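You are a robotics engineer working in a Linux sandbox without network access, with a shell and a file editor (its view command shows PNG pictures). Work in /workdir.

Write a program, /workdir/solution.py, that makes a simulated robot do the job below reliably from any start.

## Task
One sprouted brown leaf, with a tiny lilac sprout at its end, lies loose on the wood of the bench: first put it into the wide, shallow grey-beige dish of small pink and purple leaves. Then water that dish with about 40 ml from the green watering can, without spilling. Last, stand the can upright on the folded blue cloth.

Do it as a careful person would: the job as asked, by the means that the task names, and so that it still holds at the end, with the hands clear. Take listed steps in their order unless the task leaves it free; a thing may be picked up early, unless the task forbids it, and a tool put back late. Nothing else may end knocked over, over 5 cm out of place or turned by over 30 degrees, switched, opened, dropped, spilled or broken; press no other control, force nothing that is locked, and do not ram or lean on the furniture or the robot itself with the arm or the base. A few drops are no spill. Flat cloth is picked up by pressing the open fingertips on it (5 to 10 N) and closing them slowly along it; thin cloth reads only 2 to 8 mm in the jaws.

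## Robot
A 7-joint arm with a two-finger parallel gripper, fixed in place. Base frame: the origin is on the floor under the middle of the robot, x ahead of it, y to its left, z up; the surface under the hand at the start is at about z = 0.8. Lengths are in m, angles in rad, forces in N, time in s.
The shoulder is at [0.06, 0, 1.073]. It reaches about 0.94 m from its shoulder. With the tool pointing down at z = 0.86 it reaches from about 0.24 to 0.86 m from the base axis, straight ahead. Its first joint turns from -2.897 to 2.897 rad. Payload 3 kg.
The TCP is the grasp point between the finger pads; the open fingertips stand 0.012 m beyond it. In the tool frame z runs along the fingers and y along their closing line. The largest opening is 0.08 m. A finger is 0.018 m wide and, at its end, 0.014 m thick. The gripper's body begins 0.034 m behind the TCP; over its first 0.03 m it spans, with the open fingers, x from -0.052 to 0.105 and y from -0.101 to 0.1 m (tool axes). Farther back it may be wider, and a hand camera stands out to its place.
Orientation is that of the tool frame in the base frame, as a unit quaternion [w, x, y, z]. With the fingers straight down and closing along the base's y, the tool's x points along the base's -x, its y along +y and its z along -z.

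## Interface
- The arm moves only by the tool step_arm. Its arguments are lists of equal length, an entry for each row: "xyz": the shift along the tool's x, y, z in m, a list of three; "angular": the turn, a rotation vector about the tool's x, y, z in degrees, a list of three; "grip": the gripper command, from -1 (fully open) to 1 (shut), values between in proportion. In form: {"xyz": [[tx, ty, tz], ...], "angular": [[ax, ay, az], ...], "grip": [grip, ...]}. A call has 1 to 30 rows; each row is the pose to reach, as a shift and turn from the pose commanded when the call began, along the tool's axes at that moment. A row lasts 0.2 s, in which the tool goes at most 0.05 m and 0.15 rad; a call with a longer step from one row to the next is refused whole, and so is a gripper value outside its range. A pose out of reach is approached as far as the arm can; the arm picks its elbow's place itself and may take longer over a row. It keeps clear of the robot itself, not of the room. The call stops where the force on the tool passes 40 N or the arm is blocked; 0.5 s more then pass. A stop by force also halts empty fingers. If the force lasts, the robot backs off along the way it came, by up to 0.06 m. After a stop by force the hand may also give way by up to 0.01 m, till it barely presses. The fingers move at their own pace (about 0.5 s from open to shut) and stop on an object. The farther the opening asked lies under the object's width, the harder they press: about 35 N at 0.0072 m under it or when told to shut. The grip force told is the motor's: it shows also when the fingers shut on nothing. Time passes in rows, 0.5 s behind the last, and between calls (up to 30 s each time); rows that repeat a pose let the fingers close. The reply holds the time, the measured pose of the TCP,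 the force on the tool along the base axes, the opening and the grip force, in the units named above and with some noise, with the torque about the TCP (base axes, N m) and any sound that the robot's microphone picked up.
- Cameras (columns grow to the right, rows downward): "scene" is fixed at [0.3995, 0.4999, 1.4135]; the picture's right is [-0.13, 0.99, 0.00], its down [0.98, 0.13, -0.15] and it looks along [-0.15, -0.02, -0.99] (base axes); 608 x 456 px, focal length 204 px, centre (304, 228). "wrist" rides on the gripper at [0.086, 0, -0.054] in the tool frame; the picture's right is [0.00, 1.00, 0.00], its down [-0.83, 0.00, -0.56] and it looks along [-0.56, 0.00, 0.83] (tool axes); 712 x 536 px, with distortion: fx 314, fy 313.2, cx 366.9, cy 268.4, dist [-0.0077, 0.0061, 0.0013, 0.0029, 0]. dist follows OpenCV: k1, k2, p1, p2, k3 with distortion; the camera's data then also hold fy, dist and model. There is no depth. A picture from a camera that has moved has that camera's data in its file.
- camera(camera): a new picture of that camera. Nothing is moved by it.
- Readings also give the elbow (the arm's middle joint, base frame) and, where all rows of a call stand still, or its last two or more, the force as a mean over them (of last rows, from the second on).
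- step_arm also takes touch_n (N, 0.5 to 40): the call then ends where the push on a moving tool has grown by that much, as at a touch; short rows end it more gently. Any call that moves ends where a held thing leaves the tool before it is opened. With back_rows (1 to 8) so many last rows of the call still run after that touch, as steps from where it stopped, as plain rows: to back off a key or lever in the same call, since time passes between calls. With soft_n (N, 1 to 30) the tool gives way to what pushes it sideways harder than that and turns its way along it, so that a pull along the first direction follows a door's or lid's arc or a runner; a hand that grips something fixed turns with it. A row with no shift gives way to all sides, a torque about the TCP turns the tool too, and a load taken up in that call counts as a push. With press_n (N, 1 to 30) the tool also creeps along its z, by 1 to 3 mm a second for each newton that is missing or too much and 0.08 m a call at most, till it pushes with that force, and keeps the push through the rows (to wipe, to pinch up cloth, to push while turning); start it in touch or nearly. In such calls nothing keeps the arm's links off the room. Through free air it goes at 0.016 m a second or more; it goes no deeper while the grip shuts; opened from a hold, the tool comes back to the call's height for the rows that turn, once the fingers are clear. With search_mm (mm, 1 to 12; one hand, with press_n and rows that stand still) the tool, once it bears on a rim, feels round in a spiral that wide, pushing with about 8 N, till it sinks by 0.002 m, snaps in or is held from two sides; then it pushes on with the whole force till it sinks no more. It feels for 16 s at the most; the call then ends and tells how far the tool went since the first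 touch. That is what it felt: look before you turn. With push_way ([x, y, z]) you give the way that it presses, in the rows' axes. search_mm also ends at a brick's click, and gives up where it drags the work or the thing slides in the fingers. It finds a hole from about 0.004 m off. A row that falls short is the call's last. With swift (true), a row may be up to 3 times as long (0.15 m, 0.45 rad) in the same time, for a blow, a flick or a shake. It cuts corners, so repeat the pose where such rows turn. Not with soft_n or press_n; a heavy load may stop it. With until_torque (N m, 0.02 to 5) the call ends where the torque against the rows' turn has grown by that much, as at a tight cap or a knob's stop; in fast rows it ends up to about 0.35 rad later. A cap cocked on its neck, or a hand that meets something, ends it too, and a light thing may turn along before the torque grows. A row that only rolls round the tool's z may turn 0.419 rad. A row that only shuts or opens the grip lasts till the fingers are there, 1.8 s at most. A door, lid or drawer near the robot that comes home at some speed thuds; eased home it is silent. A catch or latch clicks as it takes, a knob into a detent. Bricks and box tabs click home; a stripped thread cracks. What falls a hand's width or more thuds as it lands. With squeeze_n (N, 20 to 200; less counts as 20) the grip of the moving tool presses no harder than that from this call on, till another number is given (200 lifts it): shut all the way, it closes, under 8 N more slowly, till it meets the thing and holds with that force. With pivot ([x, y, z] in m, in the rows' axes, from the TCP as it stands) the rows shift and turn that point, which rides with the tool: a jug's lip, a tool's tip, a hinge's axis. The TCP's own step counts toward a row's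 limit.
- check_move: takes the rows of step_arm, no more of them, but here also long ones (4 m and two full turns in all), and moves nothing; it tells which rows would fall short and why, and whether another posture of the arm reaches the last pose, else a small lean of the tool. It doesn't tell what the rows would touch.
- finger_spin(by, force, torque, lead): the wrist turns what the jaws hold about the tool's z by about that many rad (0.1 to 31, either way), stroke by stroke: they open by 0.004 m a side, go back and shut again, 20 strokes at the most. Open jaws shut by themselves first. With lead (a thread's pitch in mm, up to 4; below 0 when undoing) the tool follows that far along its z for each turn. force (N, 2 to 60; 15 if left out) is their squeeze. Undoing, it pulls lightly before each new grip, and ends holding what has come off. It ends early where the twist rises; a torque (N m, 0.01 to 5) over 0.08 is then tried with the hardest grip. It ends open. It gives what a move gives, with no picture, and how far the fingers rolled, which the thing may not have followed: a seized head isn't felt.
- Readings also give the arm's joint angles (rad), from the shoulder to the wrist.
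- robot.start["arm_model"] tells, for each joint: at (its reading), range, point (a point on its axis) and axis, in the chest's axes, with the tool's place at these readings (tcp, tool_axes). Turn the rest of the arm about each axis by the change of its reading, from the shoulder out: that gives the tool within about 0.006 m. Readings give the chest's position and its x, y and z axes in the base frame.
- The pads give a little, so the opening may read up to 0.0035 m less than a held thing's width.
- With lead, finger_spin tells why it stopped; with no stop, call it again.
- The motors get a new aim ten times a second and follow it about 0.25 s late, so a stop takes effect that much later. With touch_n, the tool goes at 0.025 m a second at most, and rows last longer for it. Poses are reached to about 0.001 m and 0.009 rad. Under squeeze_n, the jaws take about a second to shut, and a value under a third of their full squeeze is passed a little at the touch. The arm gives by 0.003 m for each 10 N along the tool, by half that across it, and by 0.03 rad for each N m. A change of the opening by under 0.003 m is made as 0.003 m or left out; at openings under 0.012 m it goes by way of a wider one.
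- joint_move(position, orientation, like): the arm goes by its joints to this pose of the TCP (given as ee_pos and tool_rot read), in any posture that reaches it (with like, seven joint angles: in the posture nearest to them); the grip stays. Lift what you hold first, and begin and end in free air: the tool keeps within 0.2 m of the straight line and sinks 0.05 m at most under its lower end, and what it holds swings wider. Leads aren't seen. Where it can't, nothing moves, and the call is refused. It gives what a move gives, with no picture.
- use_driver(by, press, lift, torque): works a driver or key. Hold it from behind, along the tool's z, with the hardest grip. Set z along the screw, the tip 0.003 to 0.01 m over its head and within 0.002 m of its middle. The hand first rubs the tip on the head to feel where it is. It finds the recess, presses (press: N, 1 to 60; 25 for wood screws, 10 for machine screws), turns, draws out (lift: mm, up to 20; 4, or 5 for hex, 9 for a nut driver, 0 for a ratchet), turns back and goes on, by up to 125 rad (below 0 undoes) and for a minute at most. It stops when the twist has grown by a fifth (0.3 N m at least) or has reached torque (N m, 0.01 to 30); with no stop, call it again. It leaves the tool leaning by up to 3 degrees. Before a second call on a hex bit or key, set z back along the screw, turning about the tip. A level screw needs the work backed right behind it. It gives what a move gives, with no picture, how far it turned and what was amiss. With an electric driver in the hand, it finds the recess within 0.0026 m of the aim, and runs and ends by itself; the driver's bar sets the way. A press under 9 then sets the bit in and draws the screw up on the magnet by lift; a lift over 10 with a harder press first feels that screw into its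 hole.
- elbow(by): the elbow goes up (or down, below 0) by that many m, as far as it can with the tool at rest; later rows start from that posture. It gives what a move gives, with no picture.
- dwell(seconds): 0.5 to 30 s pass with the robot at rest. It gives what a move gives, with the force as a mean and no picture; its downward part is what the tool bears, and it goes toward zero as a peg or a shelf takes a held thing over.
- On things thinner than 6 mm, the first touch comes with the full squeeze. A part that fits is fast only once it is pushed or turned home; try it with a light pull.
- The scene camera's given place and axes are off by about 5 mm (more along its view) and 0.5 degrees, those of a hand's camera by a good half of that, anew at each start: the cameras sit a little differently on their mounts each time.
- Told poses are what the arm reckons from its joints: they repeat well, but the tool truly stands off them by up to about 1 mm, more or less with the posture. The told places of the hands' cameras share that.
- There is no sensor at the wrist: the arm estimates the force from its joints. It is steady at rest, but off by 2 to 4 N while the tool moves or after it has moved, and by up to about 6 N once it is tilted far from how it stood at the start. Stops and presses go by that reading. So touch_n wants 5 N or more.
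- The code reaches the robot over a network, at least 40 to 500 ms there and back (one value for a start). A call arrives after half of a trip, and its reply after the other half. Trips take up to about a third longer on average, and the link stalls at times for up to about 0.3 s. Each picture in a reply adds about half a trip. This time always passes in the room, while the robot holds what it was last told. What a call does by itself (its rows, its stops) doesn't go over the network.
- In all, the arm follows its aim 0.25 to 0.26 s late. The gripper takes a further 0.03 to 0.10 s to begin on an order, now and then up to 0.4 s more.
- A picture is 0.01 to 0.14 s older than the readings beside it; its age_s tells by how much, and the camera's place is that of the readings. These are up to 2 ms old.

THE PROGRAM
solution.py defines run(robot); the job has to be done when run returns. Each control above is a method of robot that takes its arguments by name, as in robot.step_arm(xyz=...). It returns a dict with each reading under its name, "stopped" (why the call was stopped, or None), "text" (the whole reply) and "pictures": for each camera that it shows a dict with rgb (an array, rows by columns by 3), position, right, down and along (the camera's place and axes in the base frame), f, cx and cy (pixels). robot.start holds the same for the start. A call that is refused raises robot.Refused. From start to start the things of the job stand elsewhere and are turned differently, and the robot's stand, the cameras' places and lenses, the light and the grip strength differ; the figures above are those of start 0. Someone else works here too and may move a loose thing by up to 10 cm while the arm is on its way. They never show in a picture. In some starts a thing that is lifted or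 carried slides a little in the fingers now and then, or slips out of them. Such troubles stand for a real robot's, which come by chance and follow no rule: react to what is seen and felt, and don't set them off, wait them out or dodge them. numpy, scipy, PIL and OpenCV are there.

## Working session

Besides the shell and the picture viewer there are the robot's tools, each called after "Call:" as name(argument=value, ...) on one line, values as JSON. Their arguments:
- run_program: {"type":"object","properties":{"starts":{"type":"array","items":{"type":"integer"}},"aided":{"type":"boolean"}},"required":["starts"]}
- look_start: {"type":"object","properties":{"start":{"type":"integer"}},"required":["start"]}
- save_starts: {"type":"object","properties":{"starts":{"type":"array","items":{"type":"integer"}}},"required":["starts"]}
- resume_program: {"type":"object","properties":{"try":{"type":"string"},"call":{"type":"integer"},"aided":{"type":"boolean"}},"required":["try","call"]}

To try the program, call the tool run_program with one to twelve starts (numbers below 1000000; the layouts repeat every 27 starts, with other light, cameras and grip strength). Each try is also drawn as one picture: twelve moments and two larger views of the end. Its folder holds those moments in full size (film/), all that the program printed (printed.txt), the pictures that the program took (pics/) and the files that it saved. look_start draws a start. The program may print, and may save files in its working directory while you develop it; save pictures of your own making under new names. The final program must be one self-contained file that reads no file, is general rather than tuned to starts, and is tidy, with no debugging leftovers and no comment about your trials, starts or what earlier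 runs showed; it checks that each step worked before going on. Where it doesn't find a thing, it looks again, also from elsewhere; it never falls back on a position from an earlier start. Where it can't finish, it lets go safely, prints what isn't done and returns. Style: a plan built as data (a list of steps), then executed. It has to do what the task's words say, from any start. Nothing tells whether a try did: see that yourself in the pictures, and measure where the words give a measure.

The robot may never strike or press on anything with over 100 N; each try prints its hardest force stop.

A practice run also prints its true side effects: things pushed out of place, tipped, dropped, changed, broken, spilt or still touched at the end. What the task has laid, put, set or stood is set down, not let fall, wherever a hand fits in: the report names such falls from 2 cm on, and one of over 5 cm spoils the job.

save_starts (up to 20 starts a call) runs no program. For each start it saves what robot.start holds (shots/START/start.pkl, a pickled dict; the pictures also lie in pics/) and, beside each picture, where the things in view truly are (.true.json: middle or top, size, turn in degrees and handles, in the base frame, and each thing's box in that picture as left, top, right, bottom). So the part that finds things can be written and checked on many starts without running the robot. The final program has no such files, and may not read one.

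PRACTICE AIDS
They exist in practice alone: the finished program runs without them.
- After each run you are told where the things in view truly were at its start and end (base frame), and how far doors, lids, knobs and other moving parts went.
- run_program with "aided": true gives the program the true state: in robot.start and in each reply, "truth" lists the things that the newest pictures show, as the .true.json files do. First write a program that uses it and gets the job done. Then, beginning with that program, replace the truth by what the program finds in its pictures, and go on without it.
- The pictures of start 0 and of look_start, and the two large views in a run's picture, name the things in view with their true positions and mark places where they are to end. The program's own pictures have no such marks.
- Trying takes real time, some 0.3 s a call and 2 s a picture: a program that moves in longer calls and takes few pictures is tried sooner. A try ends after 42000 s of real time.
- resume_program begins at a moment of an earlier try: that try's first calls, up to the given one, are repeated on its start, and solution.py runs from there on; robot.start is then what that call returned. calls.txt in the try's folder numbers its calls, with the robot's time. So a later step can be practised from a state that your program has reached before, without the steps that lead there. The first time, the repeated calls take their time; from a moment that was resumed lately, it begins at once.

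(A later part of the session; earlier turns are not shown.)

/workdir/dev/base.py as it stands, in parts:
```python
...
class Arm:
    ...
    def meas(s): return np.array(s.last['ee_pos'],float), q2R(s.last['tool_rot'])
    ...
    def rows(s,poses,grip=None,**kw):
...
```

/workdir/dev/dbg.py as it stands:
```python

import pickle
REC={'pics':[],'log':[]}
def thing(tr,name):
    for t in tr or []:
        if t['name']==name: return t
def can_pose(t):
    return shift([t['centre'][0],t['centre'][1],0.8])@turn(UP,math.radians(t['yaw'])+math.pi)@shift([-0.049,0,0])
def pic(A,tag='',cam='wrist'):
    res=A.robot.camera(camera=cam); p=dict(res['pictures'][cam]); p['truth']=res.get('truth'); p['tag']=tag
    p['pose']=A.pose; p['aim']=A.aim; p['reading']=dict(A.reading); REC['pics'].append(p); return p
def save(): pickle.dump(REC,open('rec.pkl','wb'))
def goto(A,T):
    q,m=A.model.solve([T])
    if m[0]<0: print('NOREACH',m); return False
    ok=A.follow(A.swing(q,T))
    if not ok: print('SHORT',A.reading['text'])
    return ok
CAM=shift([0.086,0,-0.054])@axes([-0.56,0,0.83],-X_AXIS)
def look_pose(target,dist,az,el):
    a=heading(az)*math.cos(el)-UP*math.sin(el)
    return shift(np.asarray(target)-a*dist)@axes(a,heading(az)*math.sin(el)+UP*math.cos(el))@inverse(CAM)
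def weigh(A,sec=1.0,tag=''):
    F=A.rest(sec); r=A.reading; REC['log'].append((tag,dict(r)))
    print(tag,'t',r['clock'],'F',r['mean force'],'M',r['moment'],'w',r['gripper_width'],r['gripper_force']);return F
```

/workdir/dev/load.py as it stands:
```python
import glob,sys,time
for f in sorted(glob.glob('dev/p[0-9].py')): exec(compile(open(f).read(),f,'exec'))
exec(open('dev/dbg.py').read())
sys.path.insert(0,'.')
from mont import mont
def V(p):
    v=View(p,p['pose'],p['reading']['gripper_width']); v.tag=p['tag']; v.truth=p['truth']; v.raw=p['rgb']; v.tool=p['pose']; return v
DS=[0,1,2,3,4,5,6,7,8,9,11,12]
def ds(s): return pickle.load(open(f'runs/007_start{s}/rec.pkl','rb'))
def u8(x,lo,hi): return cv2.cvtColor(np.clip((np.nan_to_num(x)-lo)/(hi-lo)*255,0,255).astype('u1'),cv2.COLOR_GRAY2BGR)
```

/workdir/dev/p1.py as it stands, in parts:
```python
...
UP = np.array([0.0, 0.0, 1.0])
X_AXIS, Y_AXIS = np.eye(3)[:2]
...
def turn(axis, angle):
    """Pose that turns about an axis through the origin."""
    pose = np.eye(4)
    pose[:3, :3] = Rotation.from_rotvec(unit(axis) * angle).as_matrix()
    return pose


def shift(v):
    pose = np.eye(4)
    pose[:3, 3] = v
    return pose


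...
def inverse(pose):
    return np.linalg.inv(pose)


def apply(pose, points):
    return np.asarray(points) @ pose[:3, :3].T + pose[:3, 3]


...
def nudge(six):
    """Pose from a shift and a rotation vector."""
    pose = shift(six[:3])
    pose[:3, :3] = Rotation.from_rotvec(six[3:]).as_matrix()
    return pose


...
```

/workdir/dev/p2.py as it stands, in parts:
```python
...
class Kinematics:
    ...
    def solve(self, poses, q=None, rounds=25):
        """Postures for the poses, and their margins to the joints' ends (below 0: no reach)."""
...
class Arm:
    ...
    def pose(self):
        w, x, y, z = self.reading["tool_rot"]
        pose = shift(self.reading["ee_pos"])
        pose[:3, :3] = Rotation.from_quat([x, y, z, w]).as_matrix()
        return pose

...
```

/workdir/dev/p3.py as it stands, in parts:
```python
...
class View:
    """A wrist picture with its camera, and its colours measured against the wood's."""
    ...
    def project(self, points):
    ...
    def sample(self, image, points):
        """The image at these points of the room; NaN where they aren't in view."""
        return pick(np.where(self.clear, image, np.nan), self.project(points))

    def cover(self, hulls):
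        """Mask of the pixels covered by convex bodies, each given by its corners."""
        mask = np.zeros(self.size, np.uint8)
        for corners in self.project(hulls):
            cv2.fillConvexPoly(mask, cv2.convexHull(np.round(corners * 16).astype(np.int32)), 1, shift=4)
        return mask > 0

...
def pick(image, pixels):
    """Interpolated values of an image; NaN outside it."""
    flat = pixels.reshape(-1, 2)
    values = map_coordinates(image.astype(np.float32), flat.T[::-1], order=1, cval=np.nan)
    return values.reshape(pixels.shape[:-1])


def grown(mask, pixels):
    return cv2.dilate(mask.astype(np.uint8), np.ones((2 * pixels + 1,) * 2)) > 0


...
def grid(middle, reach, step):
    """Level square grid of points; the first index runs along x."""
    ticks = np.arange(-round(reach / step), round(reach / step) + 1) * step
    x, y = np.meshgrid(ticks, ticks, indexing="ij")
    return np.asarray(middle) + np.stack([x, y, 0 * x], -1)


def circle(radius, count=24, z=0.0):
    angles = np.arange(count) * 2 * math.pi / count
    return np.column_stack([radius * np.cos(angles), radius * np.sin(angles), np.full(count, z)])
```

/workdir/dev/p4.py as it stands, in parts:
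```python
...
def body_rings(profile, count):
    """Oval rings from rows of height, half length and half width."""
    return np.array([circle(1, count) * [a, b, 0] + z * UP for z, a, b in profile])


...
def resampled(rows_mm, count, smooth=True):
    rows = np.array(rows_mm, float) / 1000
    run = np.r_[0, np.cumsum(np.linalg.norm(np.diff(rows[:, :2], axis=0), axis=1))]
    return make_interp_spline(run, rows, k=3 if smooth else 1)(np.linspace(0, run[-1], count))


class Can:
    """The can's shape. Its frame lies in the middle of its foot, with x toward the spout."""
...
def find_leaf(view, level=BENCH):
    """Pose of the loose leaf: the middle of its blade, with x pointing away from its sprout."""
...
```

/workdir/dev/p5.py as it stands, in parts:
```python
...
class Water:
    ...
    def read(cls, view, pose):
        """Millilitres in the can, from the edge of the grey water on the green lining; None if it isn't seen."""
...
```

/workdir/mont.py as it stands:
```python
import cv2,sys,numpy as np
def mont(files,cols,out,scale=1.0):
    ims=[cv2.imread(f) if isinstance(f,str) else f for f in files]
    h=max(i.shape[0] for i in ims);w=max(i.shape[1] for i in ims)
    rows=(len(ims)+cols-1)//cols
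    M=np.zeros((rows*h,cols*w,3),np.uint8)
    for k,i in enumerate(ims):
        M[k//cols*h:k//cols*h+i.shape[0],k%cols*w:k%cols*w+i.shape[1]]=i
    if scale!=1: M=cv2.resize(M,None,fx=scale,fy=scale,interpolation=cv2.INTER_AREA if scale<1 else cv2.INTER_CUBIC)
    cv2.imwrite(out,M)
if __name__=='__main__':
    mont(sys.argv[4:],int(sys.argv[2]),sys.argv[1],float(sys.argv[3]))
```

View /workdir/v/a.png

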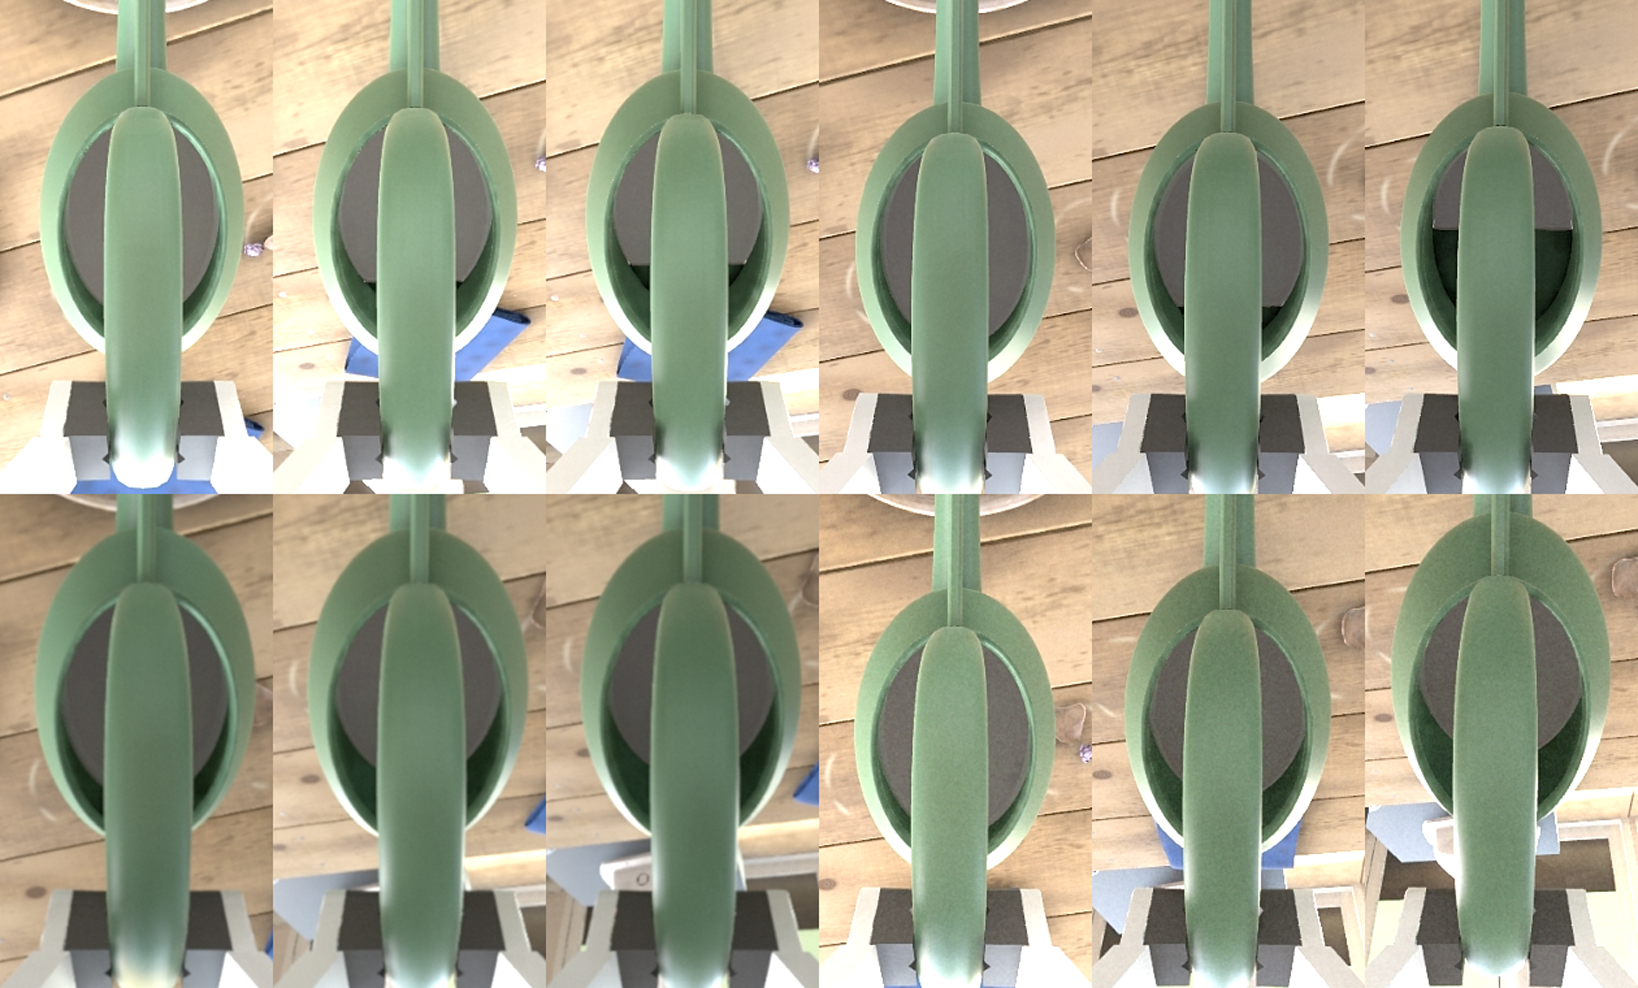

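```bash
cd /workdir && cat > dev/held.py <<'E'
PAR=np.array([39.5,26.3,0,0,65.3,43.4,2,0,0],float)  # mouth a b, shoulder da db, water a b, floor z, mouth x, shoulder dz
GRIP=np.array([-0.041,0,0.177])
RING=circle(1,120)
def water_ring(P,level,par):
    pts=RING*[par[4],par[5],0]/1000
    pts[:,2]=(level-apply(P,pts)[:,2])/P[2,2]
    dry=np.maximum(par[6]/1000-pts[:,2],0)
    g=P[2,:2]; pts[:,:2]-=np.outer(dry*P[2,2],g/(g@g+1e-9)); pts[:,2]+=dry
    n=np.where(dry[:,None]>0,np.r_[g,0],RING/[par[4],par[5],1]); n/=np.linalg.norm(n,axis=1,keepdims=True)
    return pts,n
def mouth_ring(par): return RING*[par[0],par[1],0]/1000+[par[7]/1000,0,0.126]
SH=body_rings(resampled(1000*Can.BODY[11:18],24,False),120)
def model(P,level,par,far):
    w,n=water_ring(P,level,par)
    return np.vstack([mouth_ring(par),SH[far,np.arange(120)]+RING*[par[2],par[3],0]/1000+par[8]/1000*UP,w]),np.vstack([RING,RING,n])
def measure(view,P,level,par,reach):
    rings=Can.PARTS[1][8:]
    handle=grown(view.cover(apply(P,np.concatenate([rings[:-1],rings[1:]],1))),4)
    far=np.linalg.norm(view.project(apply(P,SH))-view.project(apply(P,[0,0,0.085])),axis=2).argmax(0)
    pts,nrm=model(P,level,par,far)
    px=view.project(apply(P,pts)); n=view.project(apply(P,pts+0.001*nrm))-px; n/=np.linalg.norm(n,axis=1,keepdims=True)
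    inm=~grown(~view.cover([apply(P,pts[:120])]),4); inw=~grown(~view.cover([apply(P,pts[240:])]),3)
    use=np.r_[pick(inw,px[:120])>0.5,(RING[:,0]>-0.2)&(abs(pts[120:240,1])>0.02),pick(inm,px[240:])>0.5]&(pick(handle,px)<0.5)
    ts=np.arange(-reach-1.5,reach+1.51,0.25); L=px[:,None]+ts[:,None]*n[:,None]
    kind=np.arange(360)//120
    prof=np.where(kind[:,None]!=1,pick(view.rgb@[1,-1.6,1],L),pick(view.rgb@[-1,1,0],L))
    fall=np.nan_to_num(prof[:,:-12]-prof[:,12:]); best=fall.max(1)
    w=np.maximum(fall-0.5*best[:,None],0)*(abs(np.arange(fall.shape[1])-fall.argmax(1)[:,None])<12)+1e-9
    goal=px+(w@ts[6:-6]/w.sum(1))[:,None]*n
    return far,goal,n,use&(best>5),use
FREE=np.array([0.003,0.003,0.003,0.05,0.1,0.03])
def at(pose,s): return pose@shift(GRIP)@nudge(s[:6]*FREE)@shift(-GRIP)
def miss(view,P,level,par,M):
    far,goal,n,ok,_=M
    return ((view.project(apply(P,model(P,level,par,far)[0]))-goal)*n).sum(1)[ok]
def vol(P,level,par):
    z=np.linspace(par[6]/1000,0.1,100); a=np.interp(z,Can.BODY[:,0],Can.BODY[:,1]-0.0675)+par[4]/1000; b=np.interp(z,Can.BODY[:,0],Can.BODY[:,2]-0.0455)+par[5]/1000
    cut=np.clip((level-P[2,3]-z*P[2,2])/np.maximum(np.hypot(a*P[2,0],b*P[2,1]),1e-3),-1,1)
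    return 1e6*np.trapezoid(a*b*(math.pi/2+np.arcsin(cut)+cut*np.sqrt(1-cut*cut)),z)
def lvl(P,V,par):
    from scipy.optimize import brentq
    return brentq(lambda h:vol(P,h,par)-V,P[2,3]-0.1,P[2,3]+0.1)
def joint(view,pose,V,par,reaches=(12,6,3,3)):
    s=np.zeros(7); d0=lvl(pose,V,par)-pose[2,3]
    un=lambda s:(at(pose,s),at(pose,s)[2,3]+d0+0.02*s[6])
    for reach in reaches:
        M=measure(view,*un(s),par,reach)
        s=least_squares(lambda s:np.r_[miss(view,*un(s),par,M),s],s,loss='cauchy',f_scale=max(reach/4,0.75),max_nfev=10).x
    return *un(s),M
def true_pose(p,G):
    t=thing(p['truth'],'watering can'); N=p['pose']@inverse(G)
    c=apply(inverse(N),t['centre']);h=apply(inverse(N),t['handles'][0]); v=h-c
    pitch=math.atan2(v[0],v[2])-math.atan2(-0.062,0.085)
    return N@shift(h)@turn(Y_AXIS,pitch)@shift([0.013,0,-0.179])
E
cat > dev/t2.py <<'E'
exec(open('dev/load.py').read()); exec(open('dev/held.py').read())
np.set_printoptions(precision=1,suppress=True,linewidth=220)
import os
if os.path.exists('dev/par.npy'): PAR=np.load('dev/par.npy')
OUT=[]
for f in sorted(glob.glob('runs/00[89]_start*/rec.pkl')):
    d=pickle.load(open(f,'rb')); G=d['G']; rows={}; Vv=330; E=np.eye(4)
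    for k,p in enumerate(d['pics']):
        if p['tag'][0] not in 'tb': continue
        first=p['tag'] not in rows; rows.setdefault(p['tag'],[])
        if first and d['pics'][min(k+1,len(d['pics'])-1)]['tag']==p['tag']: continue
        v=V(p); T=true_pose(p,G)
        P,level,M=joint(v,T@E,Vv,PAR); Vv=float(np.clip(vol(P,level,PAR),100,500)); E=inverse(T)@P
        m=miss(v,P,level,PAR,M); tl=lambda P:np.degrees(np.arcsin(-P[2,0]))
        rows[p['tag']].append((Vv,tl(P),tl(P)-tl(T),np.median(abs(m))))
        v.rgb=v.clear=v.greener=v.bluer=v.lighter=v.raw=v.truth=None
        OUT.append(dict(run=f,tag=p['tag'],pose=v.pose,focal=v.focal,centre=v.centre,lens=v.lens,P=P,level=level,M=M,T=T,V=Vv))
    R=np.array(sum(rows.values(),[]))
    print(f[5:16],'dtilt %.1f+-%.1f res %.2f'%(R[:,2].mean(),R[:,2].std(),R[:,3].mean()),' '.join('%s:%s'%(k,'/'.join('%.0f'%x[0] for x in r)) for k,r in rows.items() if k not in('t15','t22','t25','t27','b22','b15','b10')))
pickle.dump(OUT,open('dev/meas.pkl','wb'))
E
rm -f dev/par.npy; time python dev/t2.py
```

```text
008_start10 dtilt -1.7+-0.5 res 0.30 t0:300/302 t10:301 t20:310 t24:308 t26:310/312/312 t28:315/316/315 t29:315/314/315 t30:315/314/314 t31:313/314/314 t32:309/305/303 t33:297/286/283 t34:270/262/254/251/250/251/252/249 t35:240/232/227/227/227/226/226/226 b24:207 b20:197 b0:
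008_start23 dtilt -1.1+-0.6 res 0.34 t0:275/268 t10:271 t20:250 t24:276 t26:275/272/279 t28:279/280/278 t29:274/277/276 t30:265/278/277 t31:260/258/259 t32:272/266/266 t33:267/267/272 t34:274/274/273 t35:271/268/266 t36:261/257/252/250/249/248/250/249 t37:238/234/226/224/224/224/225/223 b24:204 b20:199 b0:
008_start3/ dtilt -0.2+-0.4 res 0.40 t0:198/193 t10:200 t20:200 t24:204 t26:225/226/226 t28:221/218/228 t29:219/214/212 t30:220/220/220 t31:230/236/227 t32:231/238/237 t33:238/237/239 t34:238/239/239 t35:240/240/241 t36:239/238/237 t37:226/218/212 t38:200/192/186/181/180/181/180/181 t39:171/162/158/158/158/158/157/157 b24:150 b20:146 b0:
009_start11 dtilt -1.1+-0.3 res 0.37 t0:245 t10:249 t20:250 t24:249 t26:253 t28:254 t29:254/254/254 t30:256/254/256 t31:257/257/256 t32:260/258/259 t33:260/263/262 t34:260/262/263/262/261/262 t35:264/266/263/266/262/264 b30:253 b28:255 b24:250 b0:
009_start13 dtilt -1.6+-0.3 res 0.24 t0:237 t10:245 t20:245 t24:249 t26:248 t28:246 t29:239/237/238 t30:227/221/220 t31:207/199/197/198/197/197 t32:189/182/182/182/182/182 b30:181 b28:180 b24:178 b0:
009_start17 dtilt -2.2+-0.3 res 0.20 t0:232 t10:238 t20:228 t24:226 t26:212 t28:192 t29:168/152/141 t30:121/109/103/100/100/100 t31:100/100/100/100/100/100 b30:100 b28:100 b24:100 b0:
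009_start18 dtilt -1.5+-0.4 res 0.30 t0:281 t10:287 t20:294 t24:295 t26:299 t28:291 t29:271/264/253 t30:240/234/227/220/214/213 t31:207/200/194/191/191/191 b30:189 b28:190 b24:187 b0:
009_start19 dtilt -0.4+-0.5 res 0.36 t0:288 t10:294 t20:296 t24:298 t26:280 t28:284 t29:285/299/302 t30:299/291/295 t31:298/293/301/303/295/297 t32:294/295/295/294/293/290 b30:286 b28:287 b24:276 b0:
009_start25 dtilt -0.2+-0.3 res 0.36 t0:254 t10:235 t20:236 t24:237 t26:240 t28:240 t29:249/249/244 t30:257/251/251 t31:259/259/259 t32:259/266/267 t33:268/268/267 t34:274/274/275 t35:273/273/274 t36:265/257/252 t37:237/229/222/217/214/214 t38:204/196/190/184/184/184 b30:184 b28:184 b24:182 b0:
009_start26 dtilt -0.2+-0.8 res 0.38 t0:305 t10:314 t20:320 t24:319 t26:321 t28:315 t29:309/311/310 t30:308/304/307 t31:301/301/295 t32:295/299/293 t33:294/294/297 t34:294/294/289 t35:290/289/288 t36:290/294/292 t37:295/289/291 t38:281/272/268 t39:261/262/260/261/259/256 t40:259/251/244/239/238/238 b30:205 b28:197 b24:192 b0:
009_start5/ dtilt -0.7+-0.4 res 0.35 t0:234 t10:233 t20:235 t24:237 t26:238 t28:240 t29:237/240/237 t30:241/238/237 t31:242/243/241 t32:245/241/245 t33:246/245/247 t34:242/242/242 t35:246/246/246 t36:241/237/237 t37:229/222/216 t38:206/201/194/194/194/194 t39:185/179/174/173/173/173 b30:172 b28:171 b24:162 b0:
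009_start6/ dtilt -1.1+-0.4 res 0.25 t0:267 t10:270 t20:272 t24:273 t26:273 t28:273 t29:274/274/273 t30:275/274/274 t31:276/273/273 t32:273/271/269 t33:265/260/254 t34:240/231/223/216/216/218 t35:208/202/200/201/200/201 b30:200 b28:201 b24:195 b0:
real	0m44.310s
user	0m40.288s
sys	0m0.922s
```

```bash
cd /workdir && sed -i 's/PAR=np.array(\[39.5,26.3,0,0,65.3,43.4,2,0,0\],float)/PAR=np.array([39.5,26.3,0,0,65.3,43.4,2,0,0,120],float)/; s/+\[par\[7\]\/1000,0,0.126\]/+[par[7]\/1000,0,par[9]\/1000]/' dev/held.py && cat > dev/cal.py <<'E'
exec(open('dev/load.py').read()); exec(open('dev/held.py').read())
np.set_printoptions(precision=2,suppress=True,linewidth=220)
import os
P0=PAR.copy()
if os.path.exists('dev/par.npy'): PAR=np.load('dev/par.npy')
O=pickle.load(open('dev/meas.pkl','rb'))
PRE={'10':31,'23':34,'3':35,'11':32,'13':26,'17':20,'18':26,'19':29,'25':35,'26':34,'5':35,'6':31}
S=[];seen=set()
for o in O:
    r=o['run'].split('start')[1].split('/')[0]; t=int(o['tag'][1:])
    if (r,o['tag']) in seen or (r=='17' and o['tag'][0]=='b'): continue
    seen.add((r,o['tag']))
    if o['tag'][0]=='t' and t>PRE[r]: continue
    v=View.__new__(View); v.pose,v.focal,v.centre,v.lens=o['pose'],o['focal'],o['centre'],o['lens']; o['v']=v; o['g']=r+o['tag'][0]; o['r']=r; o['t']=t; S.append(o)
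# linearise each picture: misses in pose(7) and par; outputs V, tilt, height
def f(o,s,par):
    P=at(o['P'],s); lv=o['level']+P[2,3]-o['P'][2,3]+0.02*s[6]
    return np.r_[miss(o['v'],P,lv,par,o['M']),vol(P,lv,par),np.degrees(np.arcsin(-P[2,0])-np.arcsin(-o['T'][2,0])),1000*(apply(P,GRIP)-apply(o['T'],GRIP))@o['T'][:3,2]]
n=len(PAR); A=[]
for o in S:
    y=f(o,np.zeros(7),PAR); Js=np.array([(f(o,np.eye(7)[i]*1e-3,PAR)-y)/1e-3 for i in range(7)]).T; Jp=np.array([(f(o,np.zeros(7),PAR+np.eye(n)[i]*1e-2)-y)/1e-2 for i in range(n)]).T
    w=1/np.sqrt(1+(y[:-3]/0.75)**2); Z=np.column_stack([y,Jp]); Jw=Js[:-3]*w[:,None]
    ds=-np.linalg.solve(Jw.T@Jw+np.eye(7),Jw.T@(Z[:-3]*w[:,None])); Z=Z+Js@ds
    A.append((Z[:-3]*w[:,None],Z[-3:]))
R=[a[0]*0.15 for a in A]; Vs=np.array([a[1][0] for a in A]); g=np.array([o['g'] for o in S])
for k in set(g): Vs[g==k]-=Vs[g==k].mean(0)
Tl=np.array([a[1][1] for a in A]); Hz=np.array([a[1][2] for a in A])
R+= [Vs/4,Tl/1.0,Hz/8,np.column_stack([PAR-P0,np.eye(n)])/np.array([1,1,1,1,1,1,1,1,2,3])[:,None]]
R=np.vstack(R); dp=np.linalg.lstsq(R[:,1:],-R[:,0],rcond=None)[0]; x=np.r_[1,dp]
print(PAR+dp,'V sd',Vs[:,0].std(),(Vs@x).std(),'tilt',(Tl@x).mean(),(Tl@x).std(),'hz',(Hz@x).mean(),(Hz@x).std(),'edge',np.vstack([a[0] for a in A])[:,0].std(),(np.vstack([a[0] for a in A])@x).std())
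np.save('dev/par.npy',PAR+dp)
E
python dev/t2.py >/dev/null; python dev/cal.py; python dev/t2.py > /dev/null; python dev/cal.py;  python dev/t2.py
```

```text
[ 38.97  26.64   0.84   1.56  63.23  42.95   6.23   0.75  -3.15 117.4 ] V sd 7.5787171722295685 5.159700076438175 tilt 0.04857280215079077 0.5935562943577277 hz 1.3694594211128988 3.620934967893993 edge 0.34855447889259433 0.29315954819751483
[ 38.51  27.01  -1.57   0.69  61.53  41.41  15.71   0.14   1.26 116.67] V sd 11.503801526786747 4.483658422977506 tilt 0.07990673080908706 0.6027131778643132 hz 0.27425130385272833 3.6446169490761093 edge 0.33369128868277087 0.2902378387150872
008_start10 dtilt -0.1+-0.5 res 0.19 t0:260/257 t10:253 t20:263 t24:259 t26:262/263/263 t28:264/264/263 t29:262/263/265 t30:264/265/265 t31:261/263/262 t32:258/255/254 t33:250/243/239 t34:233/225/220/217/217/217/218/217 t35:207/201/196/197/197/196/197/196 b24:179 b20:191 b0:
008_start23 dtilt -0.3+-0.5 res 0.18 t0:239/231 t10:231 t20:232 t24:232 t26:232/231/234 t28:235/232/233 t29:233/234/231 t30:232/233/232 t31:233/235/235 t32:235/233/232 t33:230/233/235 t34:237/235/234 t35:233/228/229 t36:226/220/215/213/214/212/212/212 t37:203/201/193/191/192/192/192/190 b24:187 b20:192 b0:
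008_start3/ dtilt 0.4+-0.5 res 0.26 t0:330/191 t10:196 t20:182 t24:196 t26:196/198/193 t28:201/199/199 t29:194/190/203 t30:202/201/197 t31:206/205/205 t32:206/207/207 t33:207/206/208 t34:206/206/207 t35:208/208/209 t36:205/206/204 t37:194/188/183 t38:171/164/159/154/154/154/155/154 t39:146/138/134/133/134/134/134/134 b24:131 b20:130 b0:
009_start11 dtilt -0.3+-0.3 res 0.17 t0:218 t10:214 t20:214 t24:216 t26:216 t28:214 t29:221/218/219 t30:221/221/222 t31:222/222/222 t32:224/224/224 t33:223/225/225 t34:223/224/225/225/224/224 t35:224/225/225/224/224/225 b30:220 b28:217 b24:216 b0:
009_start13 dtilt 0.3+-0.3 res 0.16 t0:330 t10:330 t20:211 t24:215 t26:218 t28:219 t29:213/210/211 t30:201/194/193 t31:181/173/171/171/171/171 t32:164/157/157/157/157/157 b30:157 b28:156 b24:156 b0:
009_start17 dtilt 0.2+-0.3 res 0.14 t0:329 t10:330 t20:207 t24:204 t26:190 t28:170 t29:149/134/124 t30:106/100/100/100/100/100 t31:100/100/100/100/100/100 b30:100 b28:100 b24:100 b0:
009_start18 dtilt 0.7+-0.4 res 0.19 t0:330 t10:249 t20:247 t24:251 t26:254 t28:248 t29:240/231/224 t30:213/206/200/194/190/188 t31:182/175/170/167/167/167 b30:167 b28:168 b24:166 b0:
009_start19 dtilt 0.2+-0.4 res 0.18 t0:248 t10:250 t20:254 t24:256 t26:256 t28:256 t29:255/257/257 t30:256/257/257 t31:256/255/257/257/257/256 t32:258/256/258/255/256/257 b30:255 b28:257 b24:254 b0:
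009_start25 dtilt 0.1+-0.5 res 0.17 t0:221 t10:221 t20:223 t24:222 t26:224 t28:225 t29:225/226/225 t30:225/227/226 t31:225/226/227 t32:226/227/227 t33:227/227/225 t34:229/229/227 t35:228/229/227 t36:224/219/217 t37:206/194/188/184/180/183 t38:173/165/160/156/155/156 b30:156 b28:156 b24:155 b0:
009_start26 dtilt 0.6+-0.4 res 0.28 t0:330 t10:269 t20:273 t24:269 t26:275 t28:266 t29:263/266/268 t30:269/264/266 t31:264/260/259 t32:256/259/259 t33:258/260/257 t34:255/256/255 t35:256/253/252 t36:251/253/255 t37:255/252/252 t38:238/239/235 t39:230/227/226/220/228/220 t40:219/212/205/202/201/201 b30:179 b28:170 b24:167 b0:
009_start5/ dtilt 0.2+-0.4 res 0.22 t0:205 t10:201 t20:205 t24:206 t26:206 t28:207 t29:207/207/203 t30:210/207/206 t31:210/211/206 t32:212/213/213 t33:212/213/214 t34:209/210/209 t35:211/211/210 t36:206/204/204 t37:196/189/184 t38:176/170/165/165/165/165 t39:157/151/147/146/146/146 b30:147 b28:147 b24:146 b0:
009_start6/ dtilt 0.4+-0.3 res 0.17 t0:229 t10:232 t20:229 t24:234 t26:234 t28:233 t29:234/234/233 t30:234/232/231 t31:234/233/232 t32:232/237/237 t33:232/227/221 t34:208/200/194/187/187/188 t35:179/174/172/173/172/173 b30:173 b28:174 b24:171 b0:
```

```bash
cd /workdir && cat > dev/ov.py <<'E'
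exec(open('dev/load.py').read()); exec(open('dev/held.py').read())
PAR=np.load('dev/par.npy'); O=pickle.load(open('dev/meas.pkl','rb'))
ims=[]
for a in sys.argv[1:]:
    s,t=a.split(':'); o=[o for o in O if o['run'].endswith(f'start{s}/rec.pkl') and o['tag']==t][-1]
    d=pickle.load(open(o['run'],'rb')); p={p['tag']:p for p in d['pics']}[t]; v=V(p); K=5
    far,goal,n,ok,use=o['M']; px=v.project(apply(o['P'],model(o['P'],o['level'],PAR,far)[0]))
    im=cv2.resize(np.clip(255*(p['rgb'][...,::-1]/130)**0.8,0,255).astype('u1'),None,fx=K,fy=K,interpolation=cv2.INTER_CUBIC)
    g=cv2.resize(u8(v.rgb@[1,-1.6,1],-20,35),None,fx=K,fy=K,interpolation=cv2.INTER_CUBIC)
    for i in (im,g):
        for q,gg in zip(px[ok],goal[ok]):
            cv2.circle(i,tuple(((q+0.5)*K).astype(int)),2,(0,0,255),-1); cv2.circle(i,tuple(((gg+0.5)*K).astype(int)),2,(255,0,0),-1)
    c=px[:120].mean(0).astype(int); ims+= [i[(c[1]-110)*K:(c[1]+70)*K,(c[0]-90)*K:(c[0]+90)*K] for i in (im,g)]
mont(ims[::2]+ims[1::2],len(ims)//2,'v/a.png',0.55)
E
python dev/ov.py 26:t40 26:b30 10:b24 3:t26
```

```text
(no output)
```

View /workdir/v/a.png

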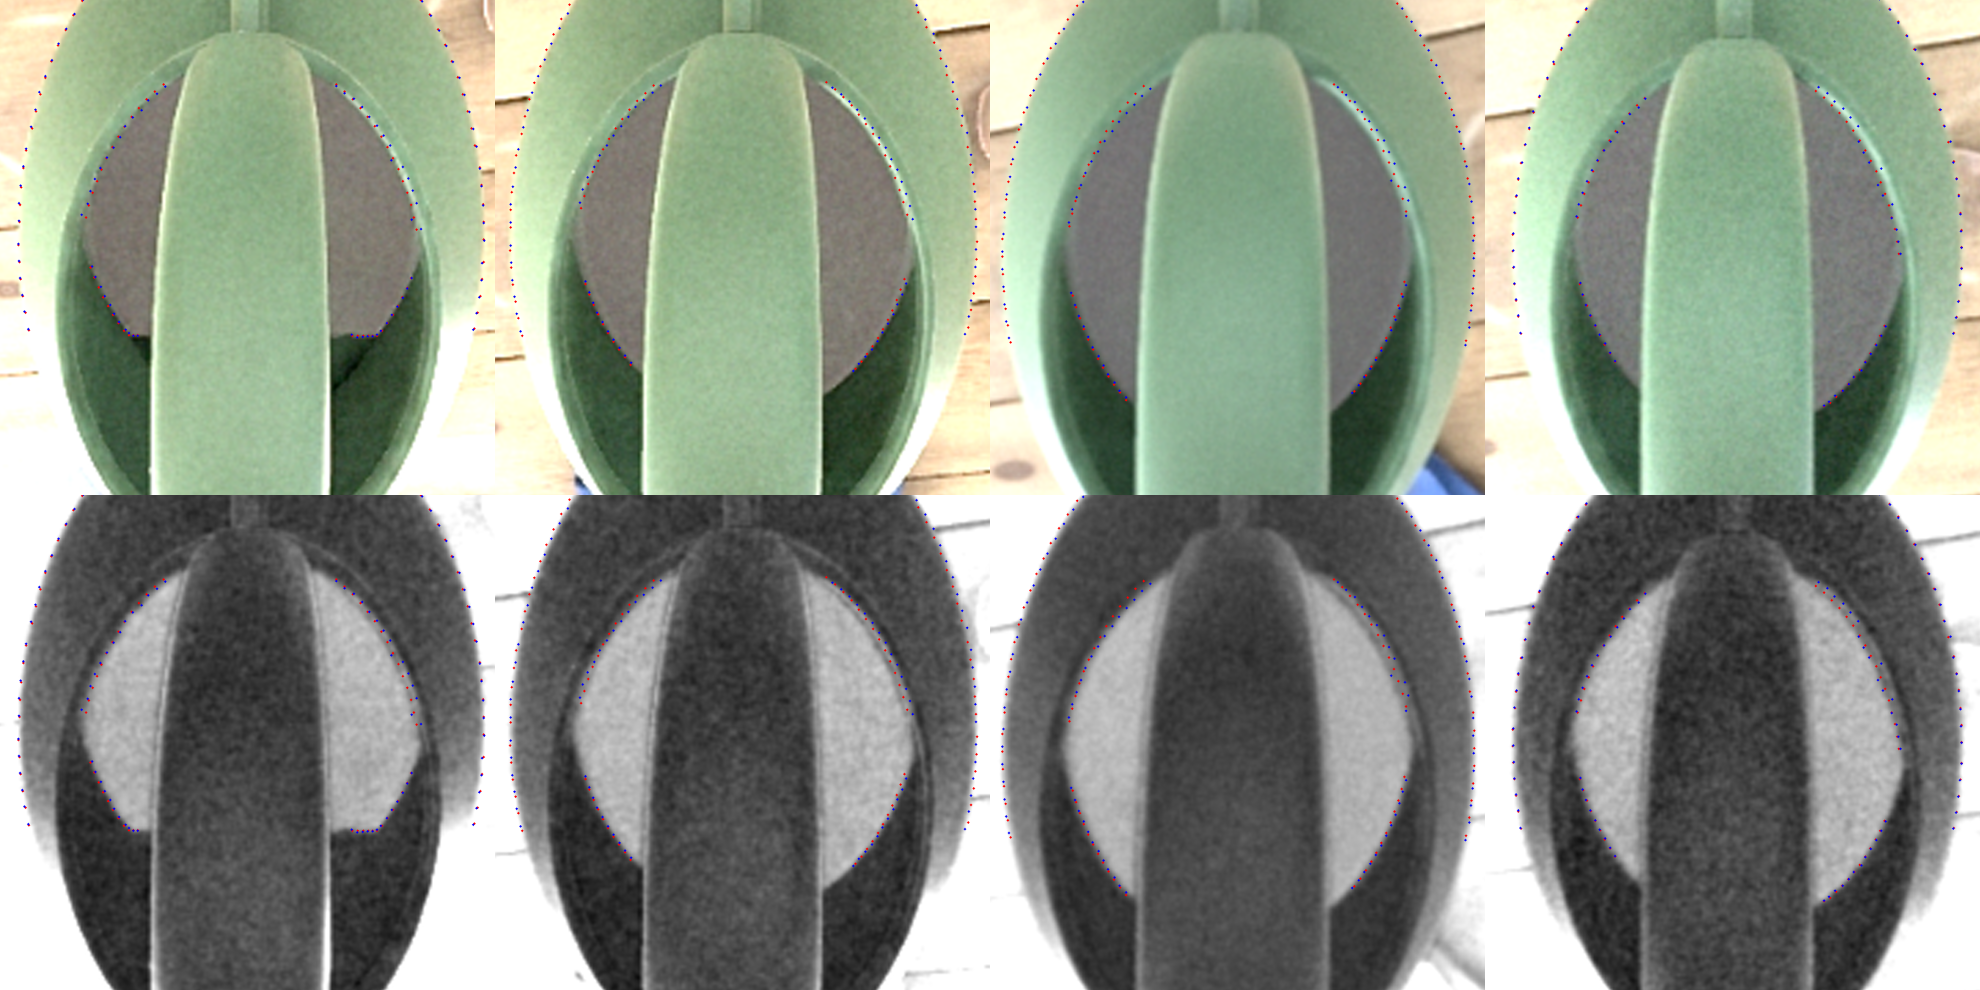

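```bash
cd /workdir && python - <<'E'
s=open('dev/held.py').read()
s=s.replace("prof=np.where(kind[:,None]!=1,pick(view.rgb@[1,-1.6,1],L),pick(view.rgb@[-1,1,0],L))","prof=np.vstack([pick(view.rgb@w,l) for w,l in zip(([1,-2,1],[-1,1,0],[1,-1.3,1]),np.split(L,3))])")
open('dev/held.py','w').write(s)
s=open('dev/t2.py').read()
s=s.replace("100,500","40,500").replace("T=T,V=Vv)","T=T,V=Vv,k=k,clock=p['reading']['clock'],F=p['reading'].get('mean force'))").replace("print(f[5:16],","print(f[14:16],").replace("'t15','t22','t25','t27','b22','b15','b10'","'t10','t15','t22','t25','t27','t29','b22','b15','b10','b20'").replace("for x in r))","for x in (r if len(r)>3 else r[-1:])))")
open('dev/t2.py','w').write(s)
s=open('dev/cal.py').read()
s=s.replace("    if (r,o['tag']) in seen or (r=='17' and o['tag'][0]=='b'): continue\n","    o['flow']=o['tag'][0]=='t' and t>PRE[r]\n    if not o['flow'] and ((r,o['tag']) in seen or (r=='17' and o['tag'][0]=='b')): continue\n")
s=s.replace("    if o['tag'][0]=='t' and t>PRE[r]: continue\n","    if o['V']<60 or (t<20 and o['tag'][0]=='t' and r in('13','17','18','26')): continue\n")
s=s.replace("o['g']=r+o['tag'][0];","o['g']=r+(o['tag'] if o['flow'] else o['tag'][0]);")
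s=s.replace("for k in set(g): Vs[g==k]-=Vs[g==k].mean(0)","""fl=np.array([o['flow'] for o in S]); Fs=[]
for k in sorted(set(g[fl])):
    i=np.nonzero(g==k)[0]
    if len(i)<3: continue
    F=np.array([S[j]['F'][2] for j in i])*102; Vm=(Vs[i][1:]+Vs[i][:-1])/2; m=min(len(i)-1,4)
    if F[m]-F[1]>4: Fs.append((Vm[0]-Vm[m-1],F[m]-F[1]))
    if S[i[0]]['r']=='17': print(k,Vs[i,0].round(),(F-F[0]).round())
FV=np.array([a for a,b in Fs]); FF=np.array([b for a,b in Fs]); print('vision/force',FV[:,0].sum()/FF.sum(),len(FF),FF.sum())
for k in set(g): Vs[g==k]-=Vs[g==k].mean(0)
Vs=Vs[~fl]; FV[:,0]-=FF""").replace("R+= [Vs/4,","R+= [Vs/4,FV/1.0,").replace("np.array([1,1,1,1,1,1,1,1,2,3])","np.array([1,1,1,1,0.7,0.7,0.5,1,2,3])")
open('dev/cal.py','w').write(s)
E
rm dev/par.npy; python dev/t2.py >/dev/null; python dev/cal.py; python dev/t2.py > /dev/null; python dev/cal.py;  python dev/t2.py
```

```text
17t29 [168. 152. 140.] [ 0. 19. 37.]
17t30 [120. 108. 101.  95.  92.  92.] [ 0. 13. 22. 32. 36. 34.]
17t31 [83. 77. 74. 74. 74. 74.] [ 0.  8. 14. 16. 14. 14.]
vision/force 0.7973383332860385 29 328.44000000000017
[ 39.11  27.39   0.89   1.61  64.33  43.82   2.79   0.83  -2.3  115.79] V sd 8.016857302356518 5.575998085550925 tilt 0.02349113066612246 0.352739962078362 hz 0.39688956750083776 3.6895017405306647 edge 0.3257595546432452 0.21126089845099041
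17t29 [171. 155. 142.] [ 0. 19. 37.]
17t30 [122. 109. 102.  96.  92.  93.] [ 0. 13. 22. 32. 36. 34.]
17t31 [83. 77. 74. 74. 74. 74.] [ 0.  8. 14. 16. 14. 14.]
vision/force 0.8902677807227133 29 328.44000000000017
[ 38.63  27.45  -0.49   1.07  64.39  43.9    2.37   0.45   0.05 117.18] V sd 5.09199795465422 3.212362964930412 tilt 0.013322438480070682 0.3392145064734504 hz 0.22428170944381562 3.6844475949913758 edge 0.26359719784896335 0.20888151826570114
10 dtilt -0.4+-0.2 res 0.14 t0:320 t20:327 t24:324 t26:328 t28:330 t30:328 t31:328 t32:319 t33:297 t34:284/273/266/262/261/263/264/263 t35:251/244/237/236/237/237/236/236 b24:239 b0:
23 dtilt -0.4+-0.3 res 0.14 t0:290 t20:292 t24:296 t26:297 t28:296 t30:298 t31:299 t32:293 t33:297 t34:295 t35:281 t36:274/267/261/257/259/257/258/257 t37:246/241/235/231/231/232/232/231 b24:237 b0:
3/ dtilt 0.1+-0.2 res 0.18 t0:242 t20:243 t24:250 t26:248 t28:249 t30:247 t31:247 t32:248 t33:249 t34:249 t35:249 t36:246 t37:221 t38:207/199/193/187/187/187/187/187 t39:177/168/164/163/163/163/163/163 b24:157 b0:
11 dtilt -0.1+-0.3 res 0.17 t0:274 t20:268 t24:269 t26:269 t28:271 t30:270 t31:270 t32:271 t33:273 t34:271/272/272/272/272/271 t35:273/273/273/273/272/273 b30:269 b28:269 b24:270 b0:
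13 dtilt 0.1+-0.2 res 0.13 t0:253 t20:259 t24:262 t26:260 t28:260 t30:231 t31:216/207/205/206/205/205 t32:196/189/188/188/189/189 b30:188 b28:188 b24:188 b0:
17 dtilt -0.1+-0.3 res 0.11 t0:329 t20:244 t24:240 t26:224 t28:201 t30:125/112/105/99/95/95 t31:86/80/77/77/77/77 b30:77 b28:77 b24:76 b0:
18 dtilt 0.3+-0.3 res 0.16 t0:299 t20:306 t24:306 t26:309 t28:299 t30:253/246/239/231/225/223 t31:217/209/203/200/200/200 b30:198 b28:199 b24:198 b0:
19 dtilt 0.0+-0.3 res 0.13 t0:311 t20:316 t24:318 t26:319 t28:323 t30:323 t31:323/324/323/324/324/324 t32:324/325/325/326/324/325 b30:323 b28:323 b24:318 b0:
25 dtilt -0.2+-0.2 res 0.16 t0:276 t20:280 t24:280 t26:283 t28:283 t30:286 t31:286 t32:286 t33:287 t34:286 t35:285 t36:258 t37:244/235/229/222/219/219 t38:209/201/194/189/189/189 b30:187 b28:187 b24:196 b0:
26 dtilt 0.1+-0.3 res 0.17 t0:323 t20:336 t24:336 t26:335 t28:332 t30:335 t31:328 t32:326 t33:329 t34:328 t35:325 t36:327 t37:324 t38:300 t39:295/289/282/282/283/283 t40:268/259/251/245/245/245 b30:243 b28:239 b24:236 b0:
5/ dtilt -0.0+-0.2 res 0.16 t0:255 t20:258 t24:258 t26:259 t28:261 t30:262 t31:255 t32:256 t33:257 t34:253 t35:255 t36:245 t37:223 t38:213/207/201/200/200/200 t39:192/185/180/178/178/178 b30:177 b28:177 b24:176 b0:
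6/ dtilt 0.1+-0.3 res 0.13 t0:286 t20:289 t24:290 t26:290 t28:291 t30:293 t31:288 t32:289 t33:267 t34:251/240/232/225/225/226 t35:217/210/208/209/208/209 b30:209 b28:210 b24:217 b0:
```

```bash
cd /workdir
cat > /tmp/a.py <<'E'
exec(open('dev/load.py').read())
ims=[]
for s in (3,6,7,11):
    d=ds(s); L=np.array(d['seen']['sprouted brown leaf']['centre'])
    for p in d['pics']:
        if p['tag']!='survey': continue
        v=V(p); P=find_leaf(v)
        if P is not None and np.linalg.norm((P[:3,3]-L)[:2])>0.03:
            x,y=v.project(P[:3,3]).astype(int); im=p['rgb'][...,::-1].copy(); cv2.circle(im,(int(x),int(y)),25,(0,0,255),1); ims.append(im); print(s,P[:3,3])
mont(ims,2,'v/a.png',1)
ims=[]
for s in (0,2,7,9,11,12):
    d=ds(s); vs=[V(p) for p in d['pics']]; g=grid([0.3,0.3,0.8],0.75,0.005)
    bare=np.any([v.sample(v.wood,g)>0.9 for v in vs],0)
    v3=[v for v in vs if v.tag=='survey']
    col=np.nanmedian([np.stack([v.sample(v.rgb[...,c],g) for c in (2,1,0)],-1) for v in v3],0)
    im=np.nan_to_num(col).astype('u1'); im[~bare]=im[~bare]*0.5+np.array([0,0,120]); ims.append(im[::-1,::-1])
mont(ims,3,'v/b.png',1.7)
E
python /tmp/a.py 2>/dev/null
```

```text
3 [0.29773641 0.86480148 0.8       ]
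6 [0.35121429 0.86673575 0.8       ]
7 [0.24154868 0.86126828 0.8       ]
11 [0.80114724 0.11090641 0.8       ]
11 [0.75471887 0.14065926 0.8       ]
```

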